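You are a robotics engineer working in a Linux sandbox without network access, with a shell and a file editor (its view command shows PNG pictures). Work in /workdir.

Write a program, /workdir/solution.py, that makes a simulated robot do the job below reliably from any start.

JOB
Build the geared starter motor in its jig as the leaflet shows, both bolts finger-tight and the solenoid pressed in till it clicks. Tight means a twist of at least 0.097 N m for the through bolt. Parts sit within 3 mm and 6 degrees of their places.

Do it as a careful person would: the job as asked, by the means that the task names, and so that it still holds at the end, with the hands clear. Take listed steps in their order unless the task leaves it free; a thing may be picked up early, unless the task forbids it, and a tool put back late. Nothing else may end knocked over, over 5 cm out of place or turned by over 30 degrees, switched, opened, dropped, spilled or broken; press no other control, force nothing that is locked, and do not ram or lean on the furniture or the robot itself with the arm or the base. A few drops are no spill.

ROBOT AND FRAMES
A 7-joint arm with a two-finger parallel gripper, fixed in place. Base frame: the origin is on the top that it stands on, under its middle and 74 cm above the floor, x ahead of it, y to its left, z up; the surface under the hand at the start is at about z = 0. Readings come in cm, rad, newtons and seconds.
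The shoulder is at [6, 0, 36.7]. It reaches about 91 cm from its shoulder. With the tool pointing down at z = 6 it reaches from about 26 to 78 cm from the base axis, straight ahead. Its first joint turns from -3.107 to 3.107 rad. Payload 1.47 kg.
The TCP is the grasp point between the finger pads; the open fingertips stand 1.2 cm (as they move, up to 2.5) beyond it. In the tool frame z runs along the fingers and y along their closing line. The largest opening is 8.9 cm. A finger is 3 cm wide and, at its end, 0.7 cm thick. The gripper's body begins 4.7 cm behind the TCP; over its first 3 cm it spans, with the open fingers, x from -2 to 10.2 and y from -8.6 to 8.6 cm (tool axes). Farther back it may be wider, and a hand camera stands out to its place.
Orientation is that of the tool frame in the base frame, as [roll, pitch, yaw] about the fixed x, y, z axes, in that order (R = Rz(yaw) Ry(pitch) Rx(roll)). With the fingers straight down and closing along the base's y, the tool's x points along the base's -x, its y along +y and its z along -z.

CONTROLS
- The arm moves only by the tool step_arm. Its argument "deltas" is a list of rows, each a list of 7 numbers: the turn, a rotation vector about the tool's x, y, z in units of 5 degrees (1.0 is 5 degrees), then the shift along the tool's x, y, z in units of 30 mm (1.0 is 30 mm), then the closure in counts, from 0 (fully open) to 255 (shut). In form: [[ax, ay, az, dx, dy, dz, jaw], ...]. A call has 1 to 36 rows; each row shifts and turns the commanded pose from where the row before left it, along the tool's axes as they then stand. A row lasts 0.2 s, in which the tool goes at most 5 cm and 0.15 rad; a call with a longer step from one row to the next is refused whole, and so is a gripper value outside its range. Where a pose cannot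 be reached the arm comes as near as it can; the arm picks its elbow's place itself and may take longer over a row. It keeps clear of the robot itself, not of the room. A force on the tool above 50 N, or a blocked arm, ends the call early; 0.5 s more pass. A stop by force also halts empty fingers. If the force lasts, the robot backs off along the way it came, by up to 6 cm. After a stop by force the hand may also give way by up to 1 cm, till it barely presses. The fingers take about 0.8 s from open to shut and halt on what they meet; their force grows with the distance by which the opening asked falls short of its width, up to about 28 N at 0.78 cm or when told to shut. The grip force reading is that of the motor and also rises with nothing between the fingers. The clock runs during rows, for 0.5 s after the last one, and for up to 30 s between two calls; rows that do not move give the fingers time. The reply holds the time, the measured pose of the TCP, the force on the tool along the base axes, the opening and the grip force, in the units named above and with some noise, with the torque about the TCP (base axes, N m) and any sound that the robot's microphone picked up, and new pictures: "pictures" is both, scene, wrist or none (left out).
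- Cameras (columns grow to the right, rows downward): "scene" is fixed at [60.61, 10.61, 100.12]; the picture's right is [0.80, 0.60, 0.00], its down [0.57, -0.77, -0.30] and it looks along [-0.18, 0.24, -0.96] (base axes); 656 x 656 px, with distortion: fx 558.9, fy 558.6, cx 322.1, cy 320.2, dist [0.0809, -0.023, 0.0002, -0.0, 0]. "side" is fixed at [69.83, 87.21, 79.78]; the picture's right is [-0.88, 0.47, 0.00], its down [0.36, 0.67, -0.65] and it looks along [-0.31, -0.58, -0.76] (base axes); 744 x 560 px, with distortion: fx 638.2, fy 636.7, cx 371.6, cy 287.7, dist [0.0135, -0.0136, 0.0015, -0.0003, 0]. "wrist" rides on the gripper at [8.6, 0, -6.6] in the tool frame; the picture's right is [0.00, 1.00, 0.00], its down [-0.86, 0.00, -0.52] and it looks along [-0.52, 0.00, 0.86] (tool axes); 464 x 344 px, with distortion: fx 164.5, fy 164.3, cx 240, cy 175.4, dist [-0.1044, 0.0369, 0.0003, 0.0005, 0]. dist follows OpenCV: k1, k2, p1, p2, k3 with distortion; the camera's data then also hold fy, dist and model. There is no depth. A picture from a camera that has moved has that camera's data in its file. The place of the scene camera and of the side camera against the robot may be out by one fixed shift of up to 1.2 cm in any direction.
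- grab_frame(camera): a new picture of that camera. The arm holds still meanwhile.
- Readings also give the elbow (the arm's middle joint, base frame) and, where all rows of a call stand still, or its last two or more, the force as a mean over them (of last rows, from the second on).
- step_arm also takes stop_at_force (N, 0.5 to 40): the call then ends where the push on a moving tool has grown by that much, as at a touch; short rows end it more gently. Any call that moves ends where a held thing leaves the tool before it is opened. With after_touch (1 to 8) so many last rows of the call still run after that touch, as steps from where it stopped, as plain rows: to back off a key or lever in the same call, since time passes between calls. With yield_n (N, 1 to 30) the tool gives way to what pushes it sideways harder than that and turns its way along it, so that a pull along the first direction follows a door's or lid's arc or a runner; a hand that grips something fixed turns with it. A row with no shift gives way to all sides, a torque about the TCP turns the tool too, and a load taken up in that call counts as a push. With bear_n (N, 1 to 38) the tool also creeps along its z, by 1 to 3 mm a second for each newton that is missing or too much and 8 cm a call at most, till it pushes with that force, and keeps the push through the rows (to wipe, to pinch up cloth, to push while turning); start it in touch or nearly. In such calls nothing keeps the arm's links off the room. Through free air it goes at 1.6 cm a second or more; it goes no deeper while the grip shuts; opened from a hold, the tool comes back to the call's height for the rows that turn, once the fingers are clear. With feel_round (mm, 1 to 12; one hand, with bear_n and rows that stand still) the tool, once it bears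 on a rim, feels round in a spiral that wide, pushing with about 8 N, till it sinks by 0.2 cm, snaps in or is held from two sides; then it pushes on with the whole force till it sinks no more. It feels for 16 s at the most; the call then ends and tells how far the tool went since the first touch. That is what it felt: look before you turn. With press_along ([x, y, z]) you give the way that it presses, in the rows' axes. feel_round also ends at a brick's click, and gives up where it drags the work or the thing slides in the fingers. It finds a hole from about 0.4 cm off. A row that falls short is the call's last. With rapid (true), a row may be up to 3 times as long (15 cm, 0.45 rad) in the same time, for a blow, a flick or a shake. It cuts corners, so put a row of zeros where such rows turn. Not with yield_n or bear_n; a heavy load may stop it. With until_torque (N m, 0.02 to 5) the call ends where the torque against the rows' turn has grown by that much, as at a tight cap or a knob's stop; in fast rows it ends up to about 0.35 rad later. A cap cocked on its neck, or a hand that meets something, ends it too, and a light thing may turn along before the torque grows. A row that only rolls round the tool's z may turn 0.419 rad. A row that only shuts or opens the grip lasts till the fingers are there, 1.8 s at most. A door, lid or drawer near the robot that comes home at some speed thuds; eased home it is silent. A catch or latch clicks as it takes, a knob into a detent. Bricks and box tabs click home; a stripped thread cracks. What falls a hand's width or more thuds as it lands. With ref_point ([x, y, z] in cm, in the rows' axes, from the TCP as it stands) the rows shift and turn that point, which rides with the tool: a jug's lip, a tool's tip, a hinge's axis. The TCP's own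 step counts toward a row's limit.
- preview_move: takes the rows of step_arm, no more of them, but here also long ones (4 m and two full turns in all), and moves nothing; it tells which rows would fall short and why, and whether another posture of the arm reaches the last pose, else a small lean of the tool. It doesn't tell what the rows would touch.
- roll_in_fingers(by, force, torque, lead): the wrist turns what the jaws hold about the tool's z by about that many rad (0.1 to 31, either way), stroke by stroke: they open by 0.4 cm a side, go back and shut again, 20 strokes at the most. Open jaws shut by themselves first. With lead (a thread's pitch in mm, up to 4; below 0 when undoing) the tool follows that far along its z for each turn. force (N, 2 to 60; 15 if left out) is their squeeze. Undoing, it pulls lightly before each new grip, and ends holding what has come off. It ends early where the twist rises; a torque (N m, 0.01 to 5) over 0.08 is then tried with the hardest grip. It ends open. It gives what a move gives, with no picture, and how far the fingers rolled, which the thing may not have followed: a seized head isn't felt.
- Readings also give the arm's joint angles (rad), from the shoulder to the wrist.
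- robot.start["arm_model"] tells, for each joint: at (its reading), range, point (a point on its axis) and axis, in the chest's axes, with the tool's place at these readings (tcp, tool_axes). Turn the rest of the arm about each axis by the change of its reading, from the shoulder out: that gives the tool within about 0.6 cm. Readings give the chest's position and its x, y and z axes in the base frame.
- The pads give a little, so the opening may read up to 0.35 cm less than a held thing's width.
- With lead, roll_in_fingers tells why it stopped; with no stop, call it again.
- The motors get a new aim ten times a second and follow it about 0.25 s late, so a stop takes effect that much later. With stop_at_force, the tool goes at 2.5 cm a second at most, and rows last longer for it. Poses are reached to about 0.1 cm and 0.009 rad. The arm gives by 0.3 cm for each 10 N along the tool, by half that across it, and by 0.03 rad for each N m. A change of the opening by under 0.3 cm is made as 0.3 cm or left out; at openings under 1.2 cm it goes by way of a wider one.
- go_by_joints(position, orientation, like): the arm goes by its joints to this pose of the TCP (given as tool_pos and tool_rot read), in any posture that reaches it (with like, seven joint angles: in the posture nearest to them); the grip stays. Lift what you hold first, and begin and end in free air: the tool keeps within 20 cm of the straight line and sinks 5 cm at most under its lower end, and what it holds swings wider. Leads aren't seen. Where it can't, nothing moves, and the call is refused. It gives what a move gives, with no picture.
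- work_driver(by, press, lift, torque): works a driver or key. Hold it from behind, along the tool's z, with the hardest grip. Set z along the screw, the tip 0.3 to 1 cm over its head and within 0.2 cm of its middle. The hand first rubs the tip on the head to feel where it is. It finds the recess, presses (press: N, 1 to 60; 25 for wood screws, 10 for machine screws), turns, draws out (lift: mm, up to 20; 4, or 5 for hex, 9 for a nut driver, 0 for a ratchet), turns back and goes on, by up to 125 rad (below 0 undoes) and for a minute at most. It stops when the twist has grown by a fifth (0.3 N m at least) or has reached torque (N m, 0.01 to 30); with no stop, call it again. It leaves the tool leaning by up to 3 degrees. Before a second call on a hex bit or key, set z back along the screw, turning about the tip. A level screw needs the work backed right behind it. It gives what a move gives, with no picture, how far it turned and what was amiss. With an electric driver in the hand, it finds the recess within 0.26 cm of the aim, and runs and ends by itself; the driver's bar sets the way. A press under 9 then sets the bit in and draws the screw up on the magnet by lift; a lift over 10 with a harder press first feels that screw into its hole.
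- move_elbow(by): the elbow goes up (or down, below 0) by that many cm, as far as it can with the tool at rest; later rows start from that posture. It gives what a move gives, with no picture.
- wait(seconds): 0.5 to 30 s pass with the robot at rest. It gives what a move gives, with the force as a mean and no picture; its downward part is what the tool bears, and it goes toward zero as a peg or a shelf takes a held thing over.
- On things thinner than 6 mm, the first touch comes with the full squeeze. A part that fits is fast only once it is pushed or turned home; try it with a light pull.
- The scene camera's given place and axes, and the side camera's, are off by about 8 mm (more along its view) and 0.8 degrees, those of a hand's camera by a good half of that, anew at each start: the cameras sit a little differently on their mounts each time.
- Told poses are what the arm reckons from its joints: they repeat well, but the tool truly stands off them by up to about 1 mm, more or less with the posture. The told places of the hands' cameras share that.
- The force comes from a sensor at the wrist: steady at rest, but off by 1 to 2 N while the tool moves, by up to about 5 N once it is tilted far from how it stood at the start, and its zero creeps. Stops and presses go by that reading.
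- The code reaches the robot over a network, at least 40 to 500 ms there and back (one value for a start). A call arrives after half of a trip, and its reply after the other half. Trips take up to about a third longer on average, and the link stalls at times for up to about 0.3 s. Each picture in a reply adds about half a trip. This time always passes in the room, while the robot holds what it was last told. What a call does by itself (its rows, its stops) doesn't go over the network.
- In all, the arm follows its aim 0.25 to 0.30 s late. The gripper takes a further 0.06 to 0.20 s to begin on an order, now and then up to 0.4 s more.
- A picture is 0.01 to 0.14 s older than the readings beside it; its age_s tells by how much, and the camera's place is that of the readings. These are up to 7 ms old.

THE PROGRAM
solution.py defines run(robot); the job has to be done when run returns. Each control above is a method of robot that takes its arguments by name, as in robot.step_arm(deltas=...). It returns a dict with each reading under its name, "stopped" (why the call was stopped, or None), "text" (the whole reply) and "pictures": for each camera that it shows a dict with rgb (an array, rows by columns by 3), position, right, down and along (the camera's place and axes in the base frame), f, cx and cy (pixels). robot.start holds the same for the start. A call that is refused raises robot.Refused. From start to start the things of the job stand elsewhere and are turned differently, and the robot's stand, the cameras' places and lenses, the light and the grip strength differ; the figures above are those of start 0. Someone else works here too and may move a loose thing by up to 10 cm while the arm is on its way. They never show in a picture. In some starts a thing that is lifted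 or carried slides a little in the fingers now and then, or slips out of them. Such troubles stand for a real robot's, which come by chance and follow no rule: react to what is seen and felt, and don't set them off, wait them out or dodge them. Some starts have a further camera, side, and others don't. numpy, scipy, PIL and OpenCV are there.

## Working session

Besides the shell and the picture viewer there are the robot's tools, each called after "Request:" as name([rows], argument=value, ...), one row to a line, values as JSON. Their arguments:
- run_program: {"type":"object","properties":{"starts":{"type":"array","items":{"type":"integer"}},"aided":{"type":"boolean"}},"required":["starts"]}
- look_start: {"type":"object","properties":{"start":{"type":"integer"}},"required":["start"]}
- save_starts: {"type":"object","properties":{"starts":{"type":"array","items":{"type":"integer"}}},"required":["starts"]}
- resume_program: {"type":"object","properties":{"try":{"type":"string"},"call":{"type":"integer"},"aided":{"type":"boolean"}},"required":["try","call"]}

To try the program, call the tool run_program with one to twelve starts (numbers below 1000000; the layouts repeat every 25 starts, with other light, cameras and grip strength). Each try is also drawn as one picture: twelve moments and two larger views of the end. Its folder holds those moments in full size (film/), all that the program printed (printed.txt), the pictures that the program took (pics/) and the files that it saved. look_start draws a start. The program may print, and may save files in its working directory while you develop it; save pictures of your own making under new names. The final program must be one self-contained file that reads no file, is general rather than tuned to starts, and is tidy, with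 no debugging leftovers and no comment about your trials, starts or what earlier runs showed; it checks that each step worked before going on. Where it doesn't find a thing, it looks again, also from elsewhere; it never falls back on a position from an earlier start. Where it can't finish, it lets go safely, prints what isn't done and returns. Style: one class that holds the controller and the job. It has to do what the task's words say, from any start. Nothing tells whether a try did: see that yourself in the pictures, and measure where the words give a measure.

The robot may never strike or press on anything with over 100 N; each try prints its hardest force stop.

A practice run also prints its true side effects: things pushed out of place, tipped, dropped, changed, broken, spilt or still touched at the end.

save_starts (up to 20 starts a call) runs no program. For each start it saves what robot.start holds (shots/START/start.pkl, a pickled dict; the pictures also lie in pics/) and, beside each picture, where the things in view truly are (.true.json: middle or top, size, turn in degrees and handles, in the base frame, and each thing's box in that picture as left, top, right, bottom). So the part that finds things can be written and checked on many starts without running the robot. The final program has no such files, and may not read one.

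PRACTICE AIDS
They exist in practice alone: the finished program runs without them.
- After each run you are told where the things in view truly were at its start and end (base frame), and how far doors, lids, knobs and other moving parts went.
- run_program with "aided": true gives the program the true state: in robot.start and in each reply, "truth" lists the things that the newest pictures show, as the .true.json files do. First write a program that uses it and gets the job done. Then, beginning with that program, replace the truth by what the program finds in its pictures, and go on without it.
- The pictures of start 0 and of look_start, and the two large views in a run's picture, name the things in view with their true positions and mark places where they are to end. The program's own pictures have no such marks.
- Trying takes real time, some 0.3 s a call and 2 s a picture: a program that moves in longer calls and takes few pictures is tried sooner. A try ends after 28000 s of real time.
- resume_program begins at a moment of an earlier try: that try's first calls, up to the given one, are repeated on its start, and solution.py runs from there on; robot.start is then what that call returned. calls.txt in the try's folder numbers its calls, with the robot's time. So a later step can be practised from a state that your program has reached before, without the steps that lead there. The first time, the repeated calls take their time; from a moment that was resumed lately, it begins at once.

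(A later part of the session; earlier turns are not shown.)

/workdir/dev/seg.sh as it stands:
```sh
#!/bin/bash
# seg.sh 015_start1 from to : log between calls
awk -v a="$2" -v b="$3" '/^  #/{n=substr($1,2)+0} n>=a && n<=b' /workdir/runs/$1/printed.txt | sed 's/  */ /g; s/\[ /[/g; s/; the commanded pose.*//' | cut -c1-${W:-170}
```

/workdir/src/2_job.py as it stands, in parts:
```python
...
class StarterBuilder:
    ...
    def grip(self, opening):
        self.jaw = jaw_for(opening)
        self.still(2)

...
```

```bash
cd /workdir && cat > dev/sum.sh <<'E'
#!/bin/bash
# sum.sh 015 016 ... : short digest of runs
for r in "$@"; do for d in /workdir/runs/${r}_*; do echo "### $(basename $d)"
grep -E "^!!|^LOOSE|^Not|^== (search|set_up)|REFUSED|heard: [^s]|left the|Error|Trouble:|passed its limit|^  File.*in [a-z]" $d/printed.txt | grep -v "^LOOSE + \[('armature.*('solenoid" | sed 's/  */ /g; s/ step delt=[0-9]*//; s/ F \[[^]]*\] Tz [^ ]*//; s/; the commanded pose.*//; s/!! TROUBLE in/!!/; s/ after call [0-9]*//; s/the held thing left the tool/LEFT/' | awk '!s[$0]++' | cut -c1-${W:-170} | head -${N:-16}
echo "probes $(awk '/^== place/{n=0} /stop=8/{n++} /GAP/{printf "%d%s ",n,($2>.2||$2<-.2)?"("$2")":""}' $d/printed.txt)"
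done; done
E
dev/sum.sh 019
```

```text
### 019_start1
 #101 t214.6 p [44.29, -5.0, 12.79] w 0.0 22.7 e 65 heard: thud stopped in row 9: LEFT
!! place : the arm was stopped on its way
LOOSE + [('gear shield', 44.4, -10.4, 0.0, 0.0, 0.0, 0.0, 1.91)] - []
LOOSE + [] - [('gear shield', 40.7, -23.7, 0.0, 0.0, 0.0, 0.5, 0.5)]
 #126 t262.1 p [44.12, 9.55, 21.54] w 0.0 22.7 e 66 heard: thud stopped in row 7: LEFT
== search armature
!! search : the armature was not found
!! CRASH
 File "solution.py", line 1359, in build
 File "solution.py", line 1279, in install
<run_path>.Trouble: the armature could not be put in
probes 1 1 1 1 1 1 
### 019_start10
!! pick : the planet gear 1 is not between the fingers
LOOSE + [('planet gear', 62.8, -6.8, 0.0, 0.0, 0.0, 0.0, 1.92)] - []
!! SLID armature call 132 [-0.08 0.01 -0.04] tilt 2
probes 1 1 1 4 2 1 1 2 1 1 2(0.25) 2(0.28) 1 
### 019_start11
LOOSE + [('gear shield', 61.2, -32.1, 0.0, 0.0, 0.0, 0.0, 1.8)] - []
!! SLID planet gear 2 call 69 [-0.07 0.05 -0.2 ] tilt 0
== search field casing
LOOSE + [('field casing', 58.6, 7.3, 0.0, 0.0, 0.0, 0.0, 0.65)] - []
 #162 t360.0 p [70.02, -20.6, 12.94] w 0.0 21.1 e 54 heard: thud stopped in row 6: LEFT
!! place : the arm was stopped on its way
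LOOSE + [('brush plate', 73.0, -24.5, 0.0, 0.0, 0.0, 61.2, 1.61)] - [('brush plate', 77.2, -29.2, 0.0, 0.0, 0.0, 64.2, 0.5)]
 #188 t415.6 p [73.11, -2.67, 10.61] w 0.0 21.9 e 49 stopped in row 6: LEFT
!! pick : the end cover did not come up
!! SLID through bolt 1 call 220 [-0.28 -0.06 -0.44] tilt 6
!! SLID through bolt 1 call 223 [-0.48 -0.14 0.08] tilt 15
!! place : the through bolt 1 does not go into its seat
 #252 t548.2 p [27.29, 13.06, 22.31] w 1.21 27.8 e 62 heard: thud
!! SLID through bolt 1 call 300 [-0.23 -0.02 0.02] tilt 1
 #305 t640.6 p [43.99, -1.31, 22.78] w 2.11 0.0 e 66 heard: thud
!! place : the through bolt 1 does not sit in its place
probes 3 3 3 1 1 1 1 2 1 1 14(1.0) 32(1.86) 2(0.27) 
### 019_start12
 #42 t93.1 p [25.52, -32.04, 12.81] w 0.0 23.0 e 65 heard: thud stopped in row 8: LEFT
!! place : the arm was stopped on its way
LOOSE + [] - [('planet gear', 19.3, -42.1, 0.0, 0.0, 0.0, -0.0, 0.5)]
!! plan_grasp : the hand cannot get at the planet gear 1
!! plan_grasp : the hand cannot get at the planet gear 2
!! CRASH
 File "solution.py", line 1359, in build
 File "solution.py", line 1279, in install
<run_path>.Trouble: the planet gear 2 could not be put in
probes 1 1 
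### 019_start13
probes 1 4 1 1 1 1 1 2 1 1(-0.21) 2(0.27) 2(0.22) 4 
### 019_start14
probes 1 1 4 1 1 1 1 2 1 1 2(0.31) 2(0.29) 3 
### 019_start15
!! place : the planet gear 1 does not go into its seat
LOOSE + [] - [('gear shield', 52.5, 10.0, 0.0, 0.0, 0.0, -1.2, 0.9)]
== search gear shield
LOOSE + [('gear shield', 52.4, 10.1, 0.0, 0.0, 0.0, 0.0, 0.89)] - []
probes 1 11(0.8) 12 11 1 3 2 1 1 2 1 1 2(0.28) 2(0.28) 1 
### 019_start16
 #59 t147.4 p [58.92, 44.24, 8.45] w 0.0 20.7 e 45 stopped in row 7: LEFT
!! pick : the planet gear 2 did not come up
!! SLID end cover call 176 [ 0.14 -0. -0.05] tilt 12
 #271 t909.5 p [45.87, 30.61, 15.66] w 1.32 0.1 e 62 stopped in row 3: LEFT
probes 1 1 1 1 1 1 1 2 1 1(-0.24) 2(0.26) 2(0.33) 1 
### 019_start17
!! plan_grasp : the hand cannot get at the planet gear 2
 #258 t847.3 p [30.5, -30.83, 15.25] w 1.27 0.0 e 65 stopped in row 3: LEFT
probes 1 1 1 1 1 1 1 2 1 1 2(0.46) 2(0.29) 1 
### 019_start18
!! SLID armature call 116 [-0.02 -0.01 -0.13] tilt 2
 #196 t459.3 p [49.59, -7.16, 20.28] w 2.0 0.0 e 65 heard: thud
!! screw : the through bolt 1 is not seen in its place
!! CRASH
 File "solution.py", line 1405, in g
 File "solution.py", line 1304, in screw
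 File "solution.py", line 1296, in reach_for
<run_path>.Trouble: the through bolt 1 is not seen in its place
probes 1 1 1 1 1 1 1 2 1 1 2(0.32) 2(0.35) 
### 019_start2
!! SLID armature call 121 [ 0.07 -0.02 -0.08] tilt 2
probes 2 1 1 1 1 1 1 2 1 1(-0.23) 2(0.34) 2(0.32) 2 
### 019_start8
 #76 t161.6 p [50.66, 29.8, 12.48] w 0.0 23.5 e 60 heard: thud stopped in row 11: LEFT
!! place : the arm was stopped on its way
LOOSE + [('planet gear', 55.9, 31.4, 0.0, 0.0, 0.0, 0.0, 1.92)] - []
 #186 t395.1 p [24.62, 30.67, 26.32] w 0.0 20.6 e 66 heard: thud stopped in row 7: LEFT
!! pick : the through bolt 1 is not seen clearly
== search through bolt 1
!! search : the through bolt 1 was not found
!! CRASH
 File "solution.py", line 1359, in build
 File "solution.py", line 1279, in install
<run_path>.Trouble: the through bolt 1 could not be put in
probes 1 1 3 1 1 1 1 2 1 1 
```

```bash
cd /workdir
cd dev; Z=2.2 CROP=150,90,330,290 C=4 python3 show.py 019_start11 220 223 019_start18 183 192 019_start13 183 192 019_start17 186 2>&1 | tail -1; cd ..; dev/seg.sh 019_start18 171 198 | sed 's/ Tz [^ ]*//; s/ d \[[^]]*\]//' | cut -c1-150 | grep -v "pict=\|fit jig"
```

```text
KeyError: 183
 #171 t396.6 step delt=6 p [26.43, 12.9, 20.3] F [0.2, -0.4, -0.8] w 1.26 27.7 e 62
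== place through bolt 1 after call 171
 #172 t400.2 step delt=13 p [43.89, -1.52, 33.04] F [0.0, -0.2, -0.4] w 1.18 27.8 e 65
 fit through bolt 0.59 [43.8 -1.48 18.68 -0.02 0.29 150.04] truth [43.8, -1.4, 25.0] foot 18.7 yaw 152.0 tilt 0
 fit through bolt 0.72 [44.72 -2. 19.03 -1.63 -2.61 149.64] truth [43.8, -1.4, 25.0] foot 18.7 yaw 152.0 tilt 0
 in hand [0.97 -0.02 -14.02 -0.18 -2.96 -179.94]
 fit end cover 0.96 [46.72 -4.29 14.52 -0.16 -0.38 -44.91] truth [46.7, -4.2, 16.1] foot 14.5 yaw 135.0 tilt 0
 SEEN end cover [-0.02 -0.05 14.47 -0.16 0.38 -179.67] 0.96
 #174 t403.1 step delt=3 p [43.68, -1.35, 31.22] F [0.3, -0.2, -0.4] w 1.18 27.4 e 65
 #175 t411.1 step delt=36 stop=8 p [43.64, -1.26, 23.7] F [0.1, -0.1, -0.3] w 1.18 27.8 e 66
 #176 t415.3 step delt=17 stop=8 p [43.65, -1.29, 20.01] F [0.3, 0.0, -0.2] w 1.18 27.6 e 66
 GAP 0.32 off [0.01 0.08]
 #177 t416.8 step delt=2 p [43.64, -1.29, 20.01] F [0.2, -0.2, 0.0] w 2.0 0.0 e 66
 #178 t418.4 step delt=4 p [43.6, -1.35, 22.82] F [0.1, 0.0, 0.0] w 2.0 0.0 e 66
 fit through bolt 0.54 [43.84 -1.54 5.65 -0.41 0.1 163.28] truth [43.2, -0.7, 11.4] foot 5.0 yaw 150.0 tilt 4
 SEEN through bolt 1 [4. 0.03 5.6 0.35 0.22 28.48] 0.54
== pick through bolt 2 after call 179
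 grasp [0.608 30.452 14.242 -0.351 -0. 0. 0. ]
 #180 t423.0 step delt=11 p [30.91, 17.51, 17.09] F [-0.1, -0.3, 0.0] w 2.81 0.1 e 66
 fit through bolt 0.55 [31. 17.4 -0. 0. 0. 141.38] truth [30.9, 17.5, 6.3] foot 0.0 yaw 135.0 tilt 0
 grasp [0.608 30.455 14.242 -0.235 -0. 0. 0. ]
 #182 t426.6 step delt=7 stop=5 p [31.0, 17.45, 14.25] F [0.2, -0.1, 0.1] w 2.81 0.1 e 66
 fit through bolt 0.43 [30.99 17.41 -0.01 0. 0. 137.22] truth [30.9, 17.5, 6.3] foot 0.0 yaw 135.0 tilt 0
 #184 t429.4 step delt=2 p [31.0, 17.45, 14.26] F [0.2, -0.2, 0.0] w 1.18 27.7 e 66
 fit through bolt 0.00 [30.98 17.45 -0.01 0. 0. 141.2 ] truth [30.9, 17.5, 6.3] foot 0.0 yaw 143.0 tilt 0
 #186 t432.6 step delt=6 p [30.97, 17.41, 20.32] F [0.2, -0.1, -0.7] w 1.18 28.0 e 65
== place through bolt 2 after call 186
 #187 t437.0 step delt=17 p [49.55, -7.18, 32.93] F [0.2, -0.2, -0.3] w 1.18 27.4 e 66
 fit through bolt 0.82 [49.46 -7.12 18.64 0.14 0.35 90.07] truth [49.5, -7.0, 24.9] foot 18.6 yaw 92.0 tilt 0
 fit through bolt 0.80 [48.67 -6.61 18.16 4.3 6.81 88.05] truth [49.5, -7.0, 24.9] foot 18.6 yaw 92.0 tilt 0
 in hand [-0.08 -0.04 -14.27 -0.15 0.31 119.98]
 fit end cover 0.96 [46.77 -4.49 14.41 0.3 0.37 -34.93] truth [46.8, -4.4, 16.1] foot 14.5 yaw 146.0 tilt 0
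 SEEN end cover [-0.15 0.05 14.36 0.05 -0.48 -169.63] 0.96
 #189 t439.6 step delt=1 p [49.55, -7.15, 32.92] F [0.2, -0.1, -0.3] w 1.18 28.1 e 66
 fit through bolt 0.83 [49.4 -7.07 18.65 0.34 0.6 90.11] truth [49.5, -7.0, 24.9] foot 18.6 yaw 92.0 tilt 0
 fit through bolt 0.78 [48.66 -6.61 18.16 4.31 6.89 88.01] truth [49.5, -7.0, 24.9] foot 18.6 yaw 92.0 tilt 0
 in hand [-0.15 -0.03 -14.27 -0.1 0.63 120.02]
 fit end cover 0.95 [46.77 -4.49 14.42 0.32 0.43 -35. ] truth [46.8, -4.4, 16.1] foot 14.5 yaw 146.0 tilt 0
 SEEN end cover [-0.15 0.04 14.36 0.08 -0.53 -169.71] 0.95
 #191 t442.2 step delt=1 p [49.53, -7.15, 32.91] F [0.1, -0.4, -0.5] w 1.18 27.4 e 66
 fit through bolt 0.79 [49.55 -7.08 18.63 0.39 0.01 89.81] truth [49.6, -7.1, 24.9] foot 18.6 yaw 91.0 tilt 0
 fit through bolt 0.77 [48.85 -6.62 18.13 4.04 5.67 88.04] truth [49.6, -7.1, 24.9] foot 18.6 yaw 91.0 tilt 0
 in hand [-0.17 -0.04 -14.27 -0.1 0.77 120.17]
 fit end cover 0.96 [46.77 -4.49 14.4 0.39 0.47 -35.18] truth [46.8, -4.4, 16.1] foot 14.5 yaw 146.0 tilt 0
 SEEN end cover [-0.16 0.04 14.33 0.06 -0.61 -169.92] 0.96
 #193 t445.0 step delt=2 p [50.08, -6.8, 31.58] F [0.4, -0.3, -0.4] w 1.18 27.9 e 66
 #194 t453.0 step delt=36 stop=8 p [49.61, -7.21, 24.43] F [0.3, -0.2, -0.4] w 1.18 27.5 e 66
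 #195 t457.6 step delt=19 stop=8 p [49.6, -7.17, 20.28] F [0.2, -0.3, -0.3] w 1.18 27.9 e 65
 GAP 0.35 off [0.11 -0.01]
 #196 t459.3 step delt=2 p [49.59, -7.16, 20.28] F [0.2, -0.3, 0.1] w 2.0 0.0 e 65 heard: thud
 #197 t460.9 step delt=4 p [49.63, -7.14, 22.73] F [0.1, -0.2, -0.2] w 2.0 0.1 e 66
 fit through bolt 0.82 [49.53 -7.22 5.6 -0.14 0.11 102.22] truth [49.5, -7.1, 11.9] foot 5.6 yaw 111.0 tilt 0
 SEEN through bolt 2 [-4. 0.05 5.55 0.17 0.02 -32.51] 0.82
== screw through bolt 2 after call 198
```

```bash
cd /workdir/dev; Z=3.2 O=0 CROP=185,95,295,275 C=4 python3 show.py 019_start11 220 223 019_start18 173 188 2>&1 | tail -1
```

```text
(no output)
```

View /workdir/dev/a.png

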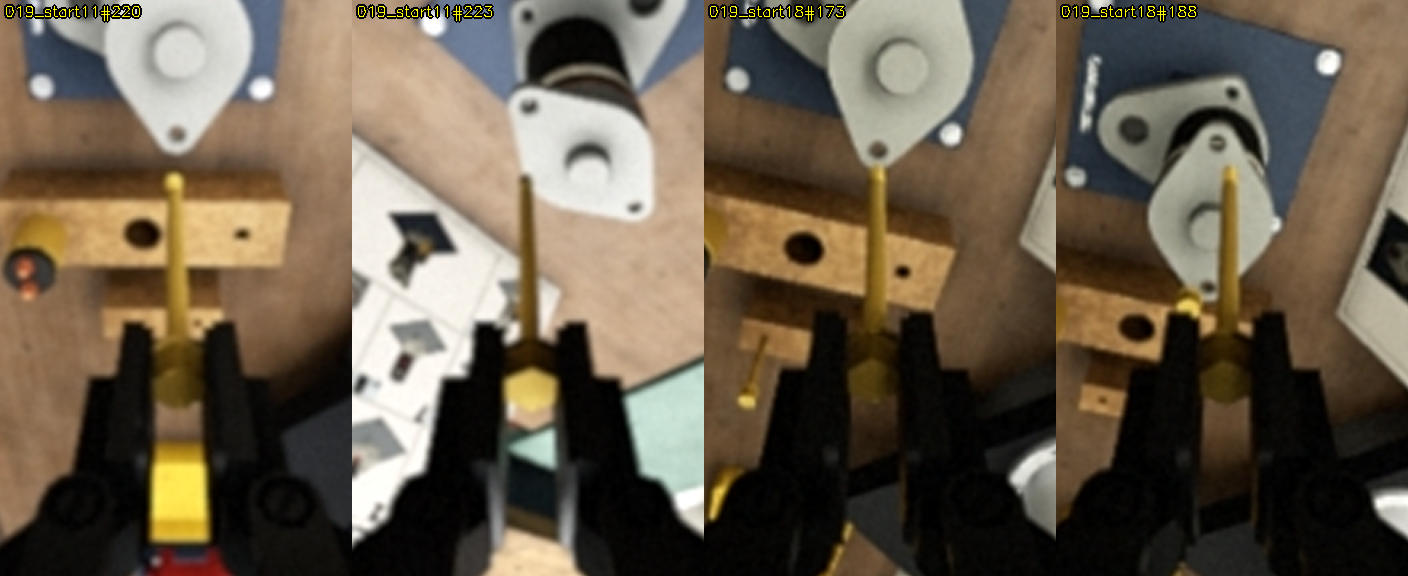

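```bash
cd /workdir
dev/seg.sh 019_start15 38 50 | sed 's/ Tz [^ ]*//; s/ d \[[^]]*\]//' | cut -c1-150 | grep -v "pict=\|delt=2 p"; dev/seg.sh 019_start15 50 105 | grep -E "stop=8|carrier|in hand" | awk '{print $1,$7,$8,$9,$2,$3,$4,$5}' | cut -c1-50 | tr '\n' ';'; echo; dev/seg.sh 019_start8 189 204 | grep -E "fit|grasp" | sed 's/ d \[[^]]*\]//' | cut -c1-140
```

```text
 #38 t86.9 step delt=17 p [81.08, -26.48, 12.07] F [0.4, -0.4, 0.7] w 3.29 0.1 e 42
 fit planet gear 1.00 [80.88 -26.03 0. 0. 0. -1.21] truth [80.9, -26.0, 0.5] foot 0.0 yaw 18.0 tilt 0
 grasp [-0.335 79.352 3.093 0. -0. -0.419 0. ]
 #40 t93.2 step delt=19 stop=5 p [80.98, -26.14, 3.17] F [0.3, -0.7, 0.2] w 3.29 0.0 e 35
 fit planet gear 0.78 [80.91 -25.99 -0. 0. 0. -1.21] truth [80.9, -26.0, 0.5] foot 0.0 yaw 18.0 tilt 0
 fit planet gear 0.86 [80.89 -26.01 0. 0. 0. -1.21] truth [80.9, -26.0, 0.5] foot 0.0 yaw 18.0 tilt 0
 fit planet gear 0.73 [80.87 -26.08 0. -0.02 -0.02 -1.21] truth [80.9, -26.1, 0.5] foot 0.0 yaw 17.0 tilt 0
 #44 t98.2 step delt=6 p [80.89, -26.03, 9.14] F [0.3, -0.2, 0.2] w 1.57 28.0 e 40
== place planet gear 1 after call 44
 #45 t102.3 step delt=17 p [44.47, -8.31, 13.02] F [0.2, -0.5, 0.1] w 1.57 28.1 e 64
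 fit planet gear 0.87 [44.37 -8.23 9.86 -0.22 -0.19 -15.17] truth [44.3, -8.2, 10.3] foot 9.8 yaw 3.0 tilt 0
 fit planet gear 0.77 [44.43 -8.27 9.95 -1.44 -2.05 -15.16] truth [44.3, -8.2, 10.3] foot 9.8 yaw 3.0 tilt 0
 in hand [-1.37 0.03 -2.83 0.11 23.73 17.9 ]
 fit jig 0.89 [43.18 -7.87 0.04 0. 0. 134.75] 
 fit ? 0.55 [43.19 -7.88 1.04 0. 0. -105.25] 
 fit ? 0.62 [43.19 -7.88 1.04 0. 0. -84.63] 
 carrier 20.6 [-104.0]
 #48 t106.2 step delt=13 stop=8 p [44.57, -7.88, 11.12] F [0.2, -0.5, 1.1] w 1.57 28.4 e 63 stopped in row 6
 #50 t108.8 step delt=11 stop=8 p [44.76, -7.82, 11.1] F [0.4, -0.1, 0.1] w 1.57 28.1 e 63 stopped in row 4
#50 [44.76, -7.82, 11.1] t108.8 step delt=11 stop=;#52 [44.53, -7.72, 11.11] t111.2 step delt=11 stop;#54 [44.56, -7.87, 11.11] t113.7 step delt=11 stop;#56 [44.71, -7.91, 11.1] t116.2 step delt=11 stop=;#58 [44.77, -7.88, 11.11] t118.6 step delt=11 stop;#60 [44.73, -7.67, 11.11] t121.0 step delt=11 stop;#62 [44.48, -7.67, 11.1] t123.5 step delt=11 stop=;#64 [44.44, -7.84, 11.11] t126.0 step delt=11 stop;#66 [44.63, -8.12, 10.96] t128.7 step delt=11 stop;#68 [44.68, -8.02, 10.98] t131.0 step delt=10 stop;#71 [80.95, -26.14, 3.12] t144.7 step delt=36 stop;in 23.92 17.82]  hand [-1.43 0.03 -2.71;carrier    29.9 [-99.0]  ;in 23.87 17.83]  hand [-1.45 0.04 -2.71;carrier    30.3 [-99.0]  ;in 23.85 17.83]  hand [-1.4 0.02 -2.71;carrier    20.2 [-99.0]  ;#88 [44.69, -7.77, 10.99] t173.5 step delt=13 stop;#90 [44.76, -7.71, 11.0] t175.9 step delt=11 stop=;#92 [44.66, -7.77, 11.02] t178.5 step delt=11 stop;#94 [44.67, -7.8, 10.99] t181.0 step delt=11 stop=;#96 [44.75, -7.91, 10.95] t183.5 step delt=11 stop;#98 [44.87, -7.76, 10.98] t185.9 step delt=11 stop;#100 [44.78, -7.59, 10.98] t188.4 step delt=11 sto;#102 [44.57, -7.59, 10.98] t190.9 step delt=11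 sto;#104 [44.54, -7.8, 10.99] t193.4 step delt=11 stop;
 grasp [1.327 35.174 14.242 -0.278 -0. 0. 0. ]
 fit through bolt 0.69 [14.5 34.22 0. 0. 0. -143.15] truth [14.5, 34.2, 6.3] foot 0.0 yaw -180.0 tilt 0
 grasp [1.327 35.257 14.243 0.363 -0. -0. 0. ]
 fit through bolt 0.57 [14.46 34.21 0. 0. 0. -117.08] truth [14.5, 34.2, 6.3] foot 0.0 yaw -180.0 tilt 0
 grasp [1.328 35.242 14.243 -0.23 -0. 0. 0. ]
 fit through bolt 0.57 [14.49 34.2 0. 0. 0. -80.64] truth [14.5, 34.2, 6.3] foot 0.0 yaw -180.0 tilt 0
 grasp [1.328 35.234 14.244 0.407 -0. -0. 0. ]
 fit through bolt 0.63 [14.44 34.19 0. 0. 0. -55.51] truth [14.5, 34.2, 6.3] foot 0.0 yaw -180.0 tilt 0
 grasp [1.329 35.215 14.244 -0.203 -0. 0. 0. ]
 fit through bolt 0.67 [14.46 34.19 0. 0. 0. -30.74] truth [14.5, 34.2, 6.3] foot 0.0 yaw -180.0 tilt 0
 grasp [1.328 35.218 14.244 0.229 -0. -0. 0. ]
 fit through bolt 0.31 [14.73 34.25 0. 0. 0. -20.45] truth [14.5, 34.2, 6.3] foot 0.0 yaw -180.0 tilt 0
 grasp [1.275 29.095 14.243 -0.223 -0. 0. 0. ]
 grasp [1.275 29.095 14.243 -0.223 -0. 0. 0. ]
```

```bash
cd /workdir && cat mk.sh && ls . dev
```

```text
#!/bin/bash
cd /workdir; cat src/1_vision.py src/2_job.py > solution.py
if [ "$1" = dev ]; then cat dev/harness.py >> solution.py; [ -n "$2" ] && cat "$2" >> solution.py; fi
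python3 -c "import ast;ast.parse(open('/workdir/solution.py').read())"
.:
dev
mk.sh
pics
runs
shots
solution.py
src
start0

dev:
a.png
base.py
c7.pkl
c7b.pkl
cal0.py
cal1.py
cal2.py
cal3.py
col.py
ed.py
harness.py
leaf.png
lib.py
m1.png
m7.pkl
mkres.py
mont.py
seg.sh
show.py
sum.sh
t1.py
t_hand.py
t_jig.py
t_plan.py
t_scene.py
x.py
x_noise.py
```

```bash
cd /workdir && cat src/1_vision.py | sed -n 1,330p
```

```text
"""Builds the geared starter motor in its jig, in the order of the leaflet.

Each thing is modelled as a few coloured prisms. The same models serve to find it in a
picture, to fit its pose to the picture's edges and to keep the hand clear of it.
Lengths are in cm, angles in rad, poses are 4 x 4 matrices in the base frame.
"""
import re
from collections import namedtuple
from contextlib import suppress

import cv2
import numpy as np
from scipy.spatial.transform import Rotation

# ------------------------------------------------------------------------------ poses

UP = np.array([0.0, 0.0, 1.0])


def wrap(angle, period=2 * np.pi):
    return (angle + period / 2) % period - period / 2


def shift(x=0.0, y=0.0, z=0.0):
    pose = np.eye(4)
    pose[:3, 3] = x, y, z
    return pose


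def turn(x=0.0, y=0.0, z=0.0):
    pose = np.eye(4)
    pose[:3, :3] = Rotation.from_rotvec([x, y, z]).as_matrix()
    return pose


def turn_about(point, vector):
    return shift(*point) @ turn(*vector) @ shift(*-np.asarray(point))


def inverse(pose):
    return np.linalg.inv(pose)


def apply(pose, points):
    return np.asarray(points, float) @ pose[:3, :3].T + pose[:3, 3]


def unit(vectors):
    return vectors / np.maximum(np.linalg.norm(vectors, axis=-1, keepdims=True), 1e-9)


def heading(angles):
    return np.stack([np.cos(angles), np.sin(angles), np.zeros_like(angles)], -1)


def swing(a, b):
    """The shortest rotation vector that takes direction a to direction b."""
    axis = np.cross(a, b)
    return unit(axis) * np.arctan2(np.linalg.norm(axis), np.dot(a, b))


def spin_of(pose):
    return Rotation.from_matrix(pose[:3, :3]).as_rotvec()


def between(a, b, share):
    return shift(*share * (b[:3, 3] - a[:3, 3])) @ a @ turn(*share * spin_of(inverse(a) @ b))


def yaw_of(pose):
    return np.arctan2(pose[1, 0], pose[0, 0])


def tilt_of(pose):
    return np.arccos(np.clip(pose[2, 2], -1, 1))


def apart(a, b):
    """The level distance between two poses."""
    return np.linalg.norm(a[:2, 3] - b[:2, 3])


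# ----------------------------------------------------------------------------- models

LIGHT, GREY, STEEL, DARK, BLACK, BRASS, OCHRE, COPPER, RUST, BLUE, WOOD = range(11)
BRIGHTNESS = np.array([200, 105, 105, 42, 15, 200, 105, 115, 65, 85, 110])
WALL_COLOUR = {LIGHT: GREY, STEEL: DARK, DARK: BLACK, BLACK: BLACK, BRASS: OCHRE,
               OCHRE: OCHRE, COPPER: RUST, BLUE: DARK}
FACETS = heading(np.arange(24) * np.pi / 12)

Prism = namedtuple('Prism', 'circles low high top wall holes planes reach centre radius')
Model = namedtuple('Model', 'prisms points tangents')
Thing = namedtuple('Thing', 'model pose')


def prism(circles, low, high, colour, holes=(), wall=None):
    """The convex hull of circles (x, y, r), counterclockwise, between two heights.

    Holes are (x, y, r, depth of the chamfer)."""
    circles = np.array(circles, float)
    sides = np.vstack([FACETS, heading(hull_angles(circles))])
    reach = (sides[:, :2] @ circles[:, :2].T + circles[:, 2]).max(1)
    middle = circles[:, :2].mean(0)
    across = (np.linalg.norm(circles[:, :2] - middle, axis=1) + circles[:, 2]).max()
    return Prism(circles, low, high, colour, WALL_COLOUR[colour] if wall is None else wall,
                 holes, np.vstack([UP, -UP, sides]), np.r_[high, -low, reach],
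                 np.r_[middle, (low + high) / 2], np.hypot(across, (high - low) / 2))


def disc(radius, low, high, colour, bore=0.0, chamfer=0.0, at=(0, 0), wall=None):
    holes = [(*at, bore, chamfer)] if bore else ()
    return prism([(*at, radius)], low, high, colour, holes, wall)


def box(x0, x1, y0, y1, low, high, colour, holes=()):
    return prism([(x0, y0, 0), (x1, y0, 0), (x1, y1, 0), (x0, y1, 0)], low, high, colour, holes)


def hull_angles(circles):
    """Directions of the outward normals of the straight sides of a hull of circles."""
    if len(circles) == 1:
        return np.zeros(0)
    step = np.roll(circles, -1, 0) - circles
    return np.arctan2(step[:, 1], step[:, 0]) - np.arccos(-step[:, 2] / np.hypot(*step[:, :2].T))


def outline(circles, height):
    """Rows of (point, tangent) round a hull of circles."""
    def fractions(length):
        count = int(np.ceil(min(length / 0.12, 8 * np.sqrt(length))))
        return (np.arange(count) + 0.5) / max(count, 1)

    def row(circle, angle):
        x, y, r = circle
        c, s = np.cos(angle), np.sin(angle)
        return x + r * c, y + r * s, height, -s, c, 0

    circles = np.asarray(circles, float)
    if len(circles) == 1:
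        return [row(circles[0], 2 * np.pi * f) for f in fractions(2 * np.pi * circles[0, 2])]
    rows, angles = [], hull_angles(circles)
    for i, (a, b) in enumerate(zip(circles, np.roll(circles, -1, 0))):
        arc = (angles[i] - angles[i - 1]) % (2 * np.pi)
        rows += [row(a, angles[i - 1] + arc * f) for f in fractions(arc * a[2] / 2)]
        rows += [row(a + (b - a) * f, angles[i]) for f in fractions(np.hypot(*(b - a)[:2]) / 2)]
    return rows


def model(*prisms):
    rows = []
    for p in prisms:
        rows += outline(p.circles, p.high) + outline(p.circles, p.low)
        for x, y, r, chamfer in p.holes:
            rows += outline([(x, y, r)], p.high - chamfer) + outline([(x, y, r)], p.low + chamfer)
    rows = np.array(rows)
    return Model(prisms, rows[:, :3], rows[:, 3:])


def height_of(shape):
    return shape.points[:, 2].max()


def middle_of(thing):
    return apply(thing.pose, height_of(thing.model) / 2 * UP)


PINS = 1.35 * heading(np.radians([90, 210, 330]))
BOLT_SPAN = 4.0
SOCKET_Y = -5.6
DECK = 6.0

JIG = model(
    prism([(BOLT_SPAN, 0, 1.0), (0, 0, 3.5), (-BOLT_SPAN, 0, 1.0), (0, SOCKET_Y, 2.3)],
          4.4, DECK, LIGHT,
          [(0, 0, 1.485, 0.23), (0, SOCKET_Y, 0.94, 0.24),
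           (BOLT_SPAN, 0, 0.335, 0.25), (-BOLT_SPAN, 0, 0.335, 0.25)]),
    box(-7.82, 7.82, -11.0, 7.45, 0, 0.6, BLUE),
    *[disc(0.8, 0.6, 0.85, LIGHT, at=(x, y), wall=LIGHT)
      for x in (-6.8, 6.8) for y in (-9.97, 6.42)])
SHAFT = model(
    disc(1.1, 0, 2.0, STEEL), disc(1.4, 2.0, 5.3, STEEL), disc(2.18, 5.3, 5.97, STEEL),
    *[disc(0.24, 5.97, 6.95, LIGHT, at=pin[:2], wall=DARK) for pin in PINS])
PLANET = model(disc(0.82, 0, 1.0, BRASS, 0.27, 0.02))
RING = model(disc(2.7, 0, 2.35, LIGHT, 2.22))
SHIELD = model(disc(2.7, 0, 0.4, LIGHT, 0.53), disc(1.16, 0.4, 1.4, LIGHT, 0.53, 0.2))
ARMATURE = model(
    disc(0.5, 0, 2.9, STEEL), disc(2.0, 2.9, 6.3, STEEL), disc(1.7, 6.3, 6.8, COPPER),
    disc(1.1, 6.8, 8.5, COPPER), disc(0.4, 8.5, 9.72, LIGHT))
CASING = model(
    disc(3.1, 0, 6.78, DARK, 2.75), disc(3.1, 6.78, 7.41, DARK, 2.75, wall=LIGHT),
    disc(3.1, 7.41, 8.2, DARK, 2.75), disc(2.75, 4.0, 7.62, DARK, 2.09))
BRUSH_PLATE = model(
    disc(3.08, 0, 0.3, COPPER, 1.16),
    box(1.4, 2.4, -0.6, 0.6, 0.3, 1.3, BRASS), box(-2.4, -1.4, -0.6, 0.6, 0.3, 1.3, BRASS),
    box(-0.6, 0.6, 1.4, 2.4, 0.3, 1.3, BRASS), box(-0.6, 0.6, -2.4, -1.4, 0.3, 1.3, BRASS))
COVER = model(
    disc(3.1, 0, 1.5, LIGHT, 2.75),
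    prism([(BOLT_SPAN, 0, 0.9), (0, 0, 3.1), (-BOLT_SPAN, 0, 0.9), (0, 0, 3.1)], 1.5, 2.1, LIGHT,
          [(BOLT_SPAN, 0, 0.35, 0.13), (-BOLT_SPAN, 0, 0.35, 0.13)]),
    disc(1.17, 2.1, 3.2, LIGHT))
BOLT = model(
    disc(0.3, 0, 11.45, BRASS), disc(0.75, 11.45, 11.6, BRASS),
    prism(0.68 * heading(np.arange(6) * np.pi / 3), 11.6, 12.6, BRASS))
SOLENOID = model(
    disc(0.9, 0, 1.5, STEEL), disc(2.0, 1.5, 5.45, BRASS), disc(1.9, 5.45, 6.4, DARK),
    *[disc(r, low, high, COPPER, at=(x, 0))
      for x in (-1, 1) for r, low, high in ((0.5, 6.4, 6.85), (0.28, 6.85, 7.58))])

# The racks are given in the jig's frame, the robot's stand in the base frame.
RACKS = model(box(13.9, 20.1, -13.6, 8.6, 0, 5.6, OCHRE), box(24.9, 28.1, -6.1, 4.1, 0, 5.6, OCHRE))
STAND = model(box(-13.5, 14.3, -13.5, 21.5, 5.0, 10.2, DARK), disc(12.0, 0, 5.0, DARK),
              disc(6.0, 10.2, 30.0, LIGHT, at=(6, 0)))
LEAFLET = model(box(-21, 21, 0.3, 29.7, -0.1, 0, LIGHT))
LEAFLET_SLOPE = np.radians(63)


def fingertip(opening):
    """How far the fingertips stand beyond the TCP; the fingers swing on 5.5 cm links."""
    return np.sqrt(5.5 ** 2 - (opening / 2 - 0.89) ** 2) - 3.0


def hand_prisms(opening):
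    """The fingers, knuckles and palm in the tool frame."""
    tip, half = fingertip(opening), opening / 2
    prisms = [box(-2, 2, -5, 5, -7.7, -4.7, LIGHT)]
    for inner, outer, low, high in ((0, 0.75, 3.7, 0), (0.2, 2.2, 5.0, 3.7), (0.2, 4.1, 8.5, 5.0)):
        for side in (-1, 1):
            y0, y1 = sorted((side * (half + inner), side * (half + outer)))
            prisms.append(box(-1.55, 1.55, y0, y1, tip - low, tip - high, BLACK))
    return prisms


def hand_model(opening):
    """The hand with its camera and the wrist, and points on their outside, in the tool frame."""
    prisms = hand_prisms(opening) + [
        box(-3.8, 3.8, -5.2, 5.2, -15, -7.7, LIGHT), disc(4.8, -29, -15, LIGHT),
        box(3.8, 11.0, -2.2, 2.2, -12, -5.6, BLACK), box(-6.3, -2, -2.3, 2.3, -13, -7.7, BLACK)]
    points = []
    for p in prisms:
        stride, rise = (1, 0.7) if p.high > 0 else (3, 2.5)
        for height in np.linspace(p.low, p.high, 2 + int((p.high - p.low) / rise)):
            points += [row[:3] for row in outline(p.circles, height)[::stride]]
            points += [(x, y, height) for x, y, _ in p.circles]
    return Model(prisms, np.array(points), None)


def clearance(points, things, limit=3.0):
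    """The least distance from the points to the things, up to a limit; negative inside."""
    least = limit
    for shape, pose in things:
        local = apply(inverse(pose), points)
        for p in shape.prisms:
            near = local[np.linalg.norm(local - p.centre, axis=1) < p.radius + limit]
            if len(near):
                least = min(least, (near @ p.planes.T - p.reach).max(1).min())
    return least


def points_of(things, stride=1):
    return np.vstack([apply(pose, shape.points[::stride]) for shape, pose in things])


def room_round(movers, things, limit):
    """The least gap between what moves and the things or the bench, up to a limit."""
    points = points_of(movers)
    return min(clearance(points, things, limit), clearance(points_of(things, 3), movers, limit),
               max(10 * points[:, 2].min(), -1.0))


def cast(things, origin, rays, grow=0.0):
    """Distance and colour of what each unit ray meets first; inf and WOOD for none."""
    depth, colour = np.full(len(rays), np.inf), np.full(len(rays), WOOD)
    for shape, pose in things:
        eye, local = apply(inverse(pose), origin), rays @ pose[:3, :3]
        for p in shape.prisms:
            towards = p.centre - eye
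            index = np.flatnonzero(towards @ towards - (local @ towards) ** 2
                                   < (p.radius + 2 * abs(grow)) ** 2)
            if not len(index):
                continue
            d = local[index]
            rate = d @ p.planes.T + 1e-12
            t = (p.reach + grow - p.planes @ eye) / rate
            entries = np.where(rate < 0, t, -np.inf)
            enter, leave = entries.max(1), np.where(rate > 0, t, np.inf).min(1)
            on_end = entries.argmax(1) < 2
            for x, y, r, _ in p.holes:
                offset = eye[:2] - (x, y)
                inside = np.linalg.norm(offset + enter[:, None] * d[:, :2], axis=1) < r - grow
                a, b = (d[:, :2] ** 2).sum(1) + 1e-12, d[:, :2] @ offset
                root = np.sqrt(np.maximum(b * b - a * (offset @ offset - (r - grow) ** 2), 0))
                enter = np.where(inside, (root - b) / a, enter)
                on_end &= ~inside
            hit = (enter < leave) & (enter > 0) & (enter < depth[index])
            depth[index[hit]] = enter[hit]
            colour[index[hit]] = np.where(on_end[hit] & (abs(pose[2, 2]) > 0.5), p.top, p.wall)
    return depth, colour


# ----------------------------------------------------------------------------- vision

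View = namedtuple('View', 'pose focal centre dist image maps hand')
Match = namedtuple('Match', 'points found normals polarity expected')
Fit = namedtuple('Fit', 'pose score')


def colour_maps(image):
    """For each model colour, how well each pixel agrees with it (0 to 1)."""
    def ramp(value, zero, one):
        return np.clip((value - zero) / (one - zero), 0, 1)

    red, green, blue = cv2.split(cv2.GaussianBlur(image, (0, 0), 0.6))
    a, b = np.log((red + 10) / (green + 10)), np.log((blue + 10) / (green + 10))
    warmth, yellow = a - b, -a - b
    neutral = ramp(warmth, 0.30, 0.20) * ramp(warmth, -0.24, -0.14)
    black = ramp(np.maximum(red, blue), 70, 45)
    brass = ramp(yellow, 0.13, 0.26)
    copper = ramp(a, 0.33, 0.43) * ramp(yellow, 0.25, 0.1)
    maps = {LIGHT: neutral * ramp(green, 100, 145), GREY: neutral * ramp(green, 25, 55),
            STEEL: neutral * ramp(green, 35, 55) * ramp(green, 180, 150),
            DARK: np.maximum(black, neutral * ramp(green, 130, 90)), BLACK: black,
            BRASS: brass * ramp(green, 90, 130), OCHRE: brass, COPPER: copper, RUST: copper,
            BLUE: ramp(warmth, -0.06, -0.16)}
    return [maps[colour].astype(np.float32) for colour in range(WOOD)]


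def make_view(picture, mount=np.eye(4), hand=()):
    """A picture with its camera's pose, corrected by the error of the mount."""
    pose = shift(*picture['position'])
    axes = np.array([picture['right'], picture['down'], picture['along']]).T
```

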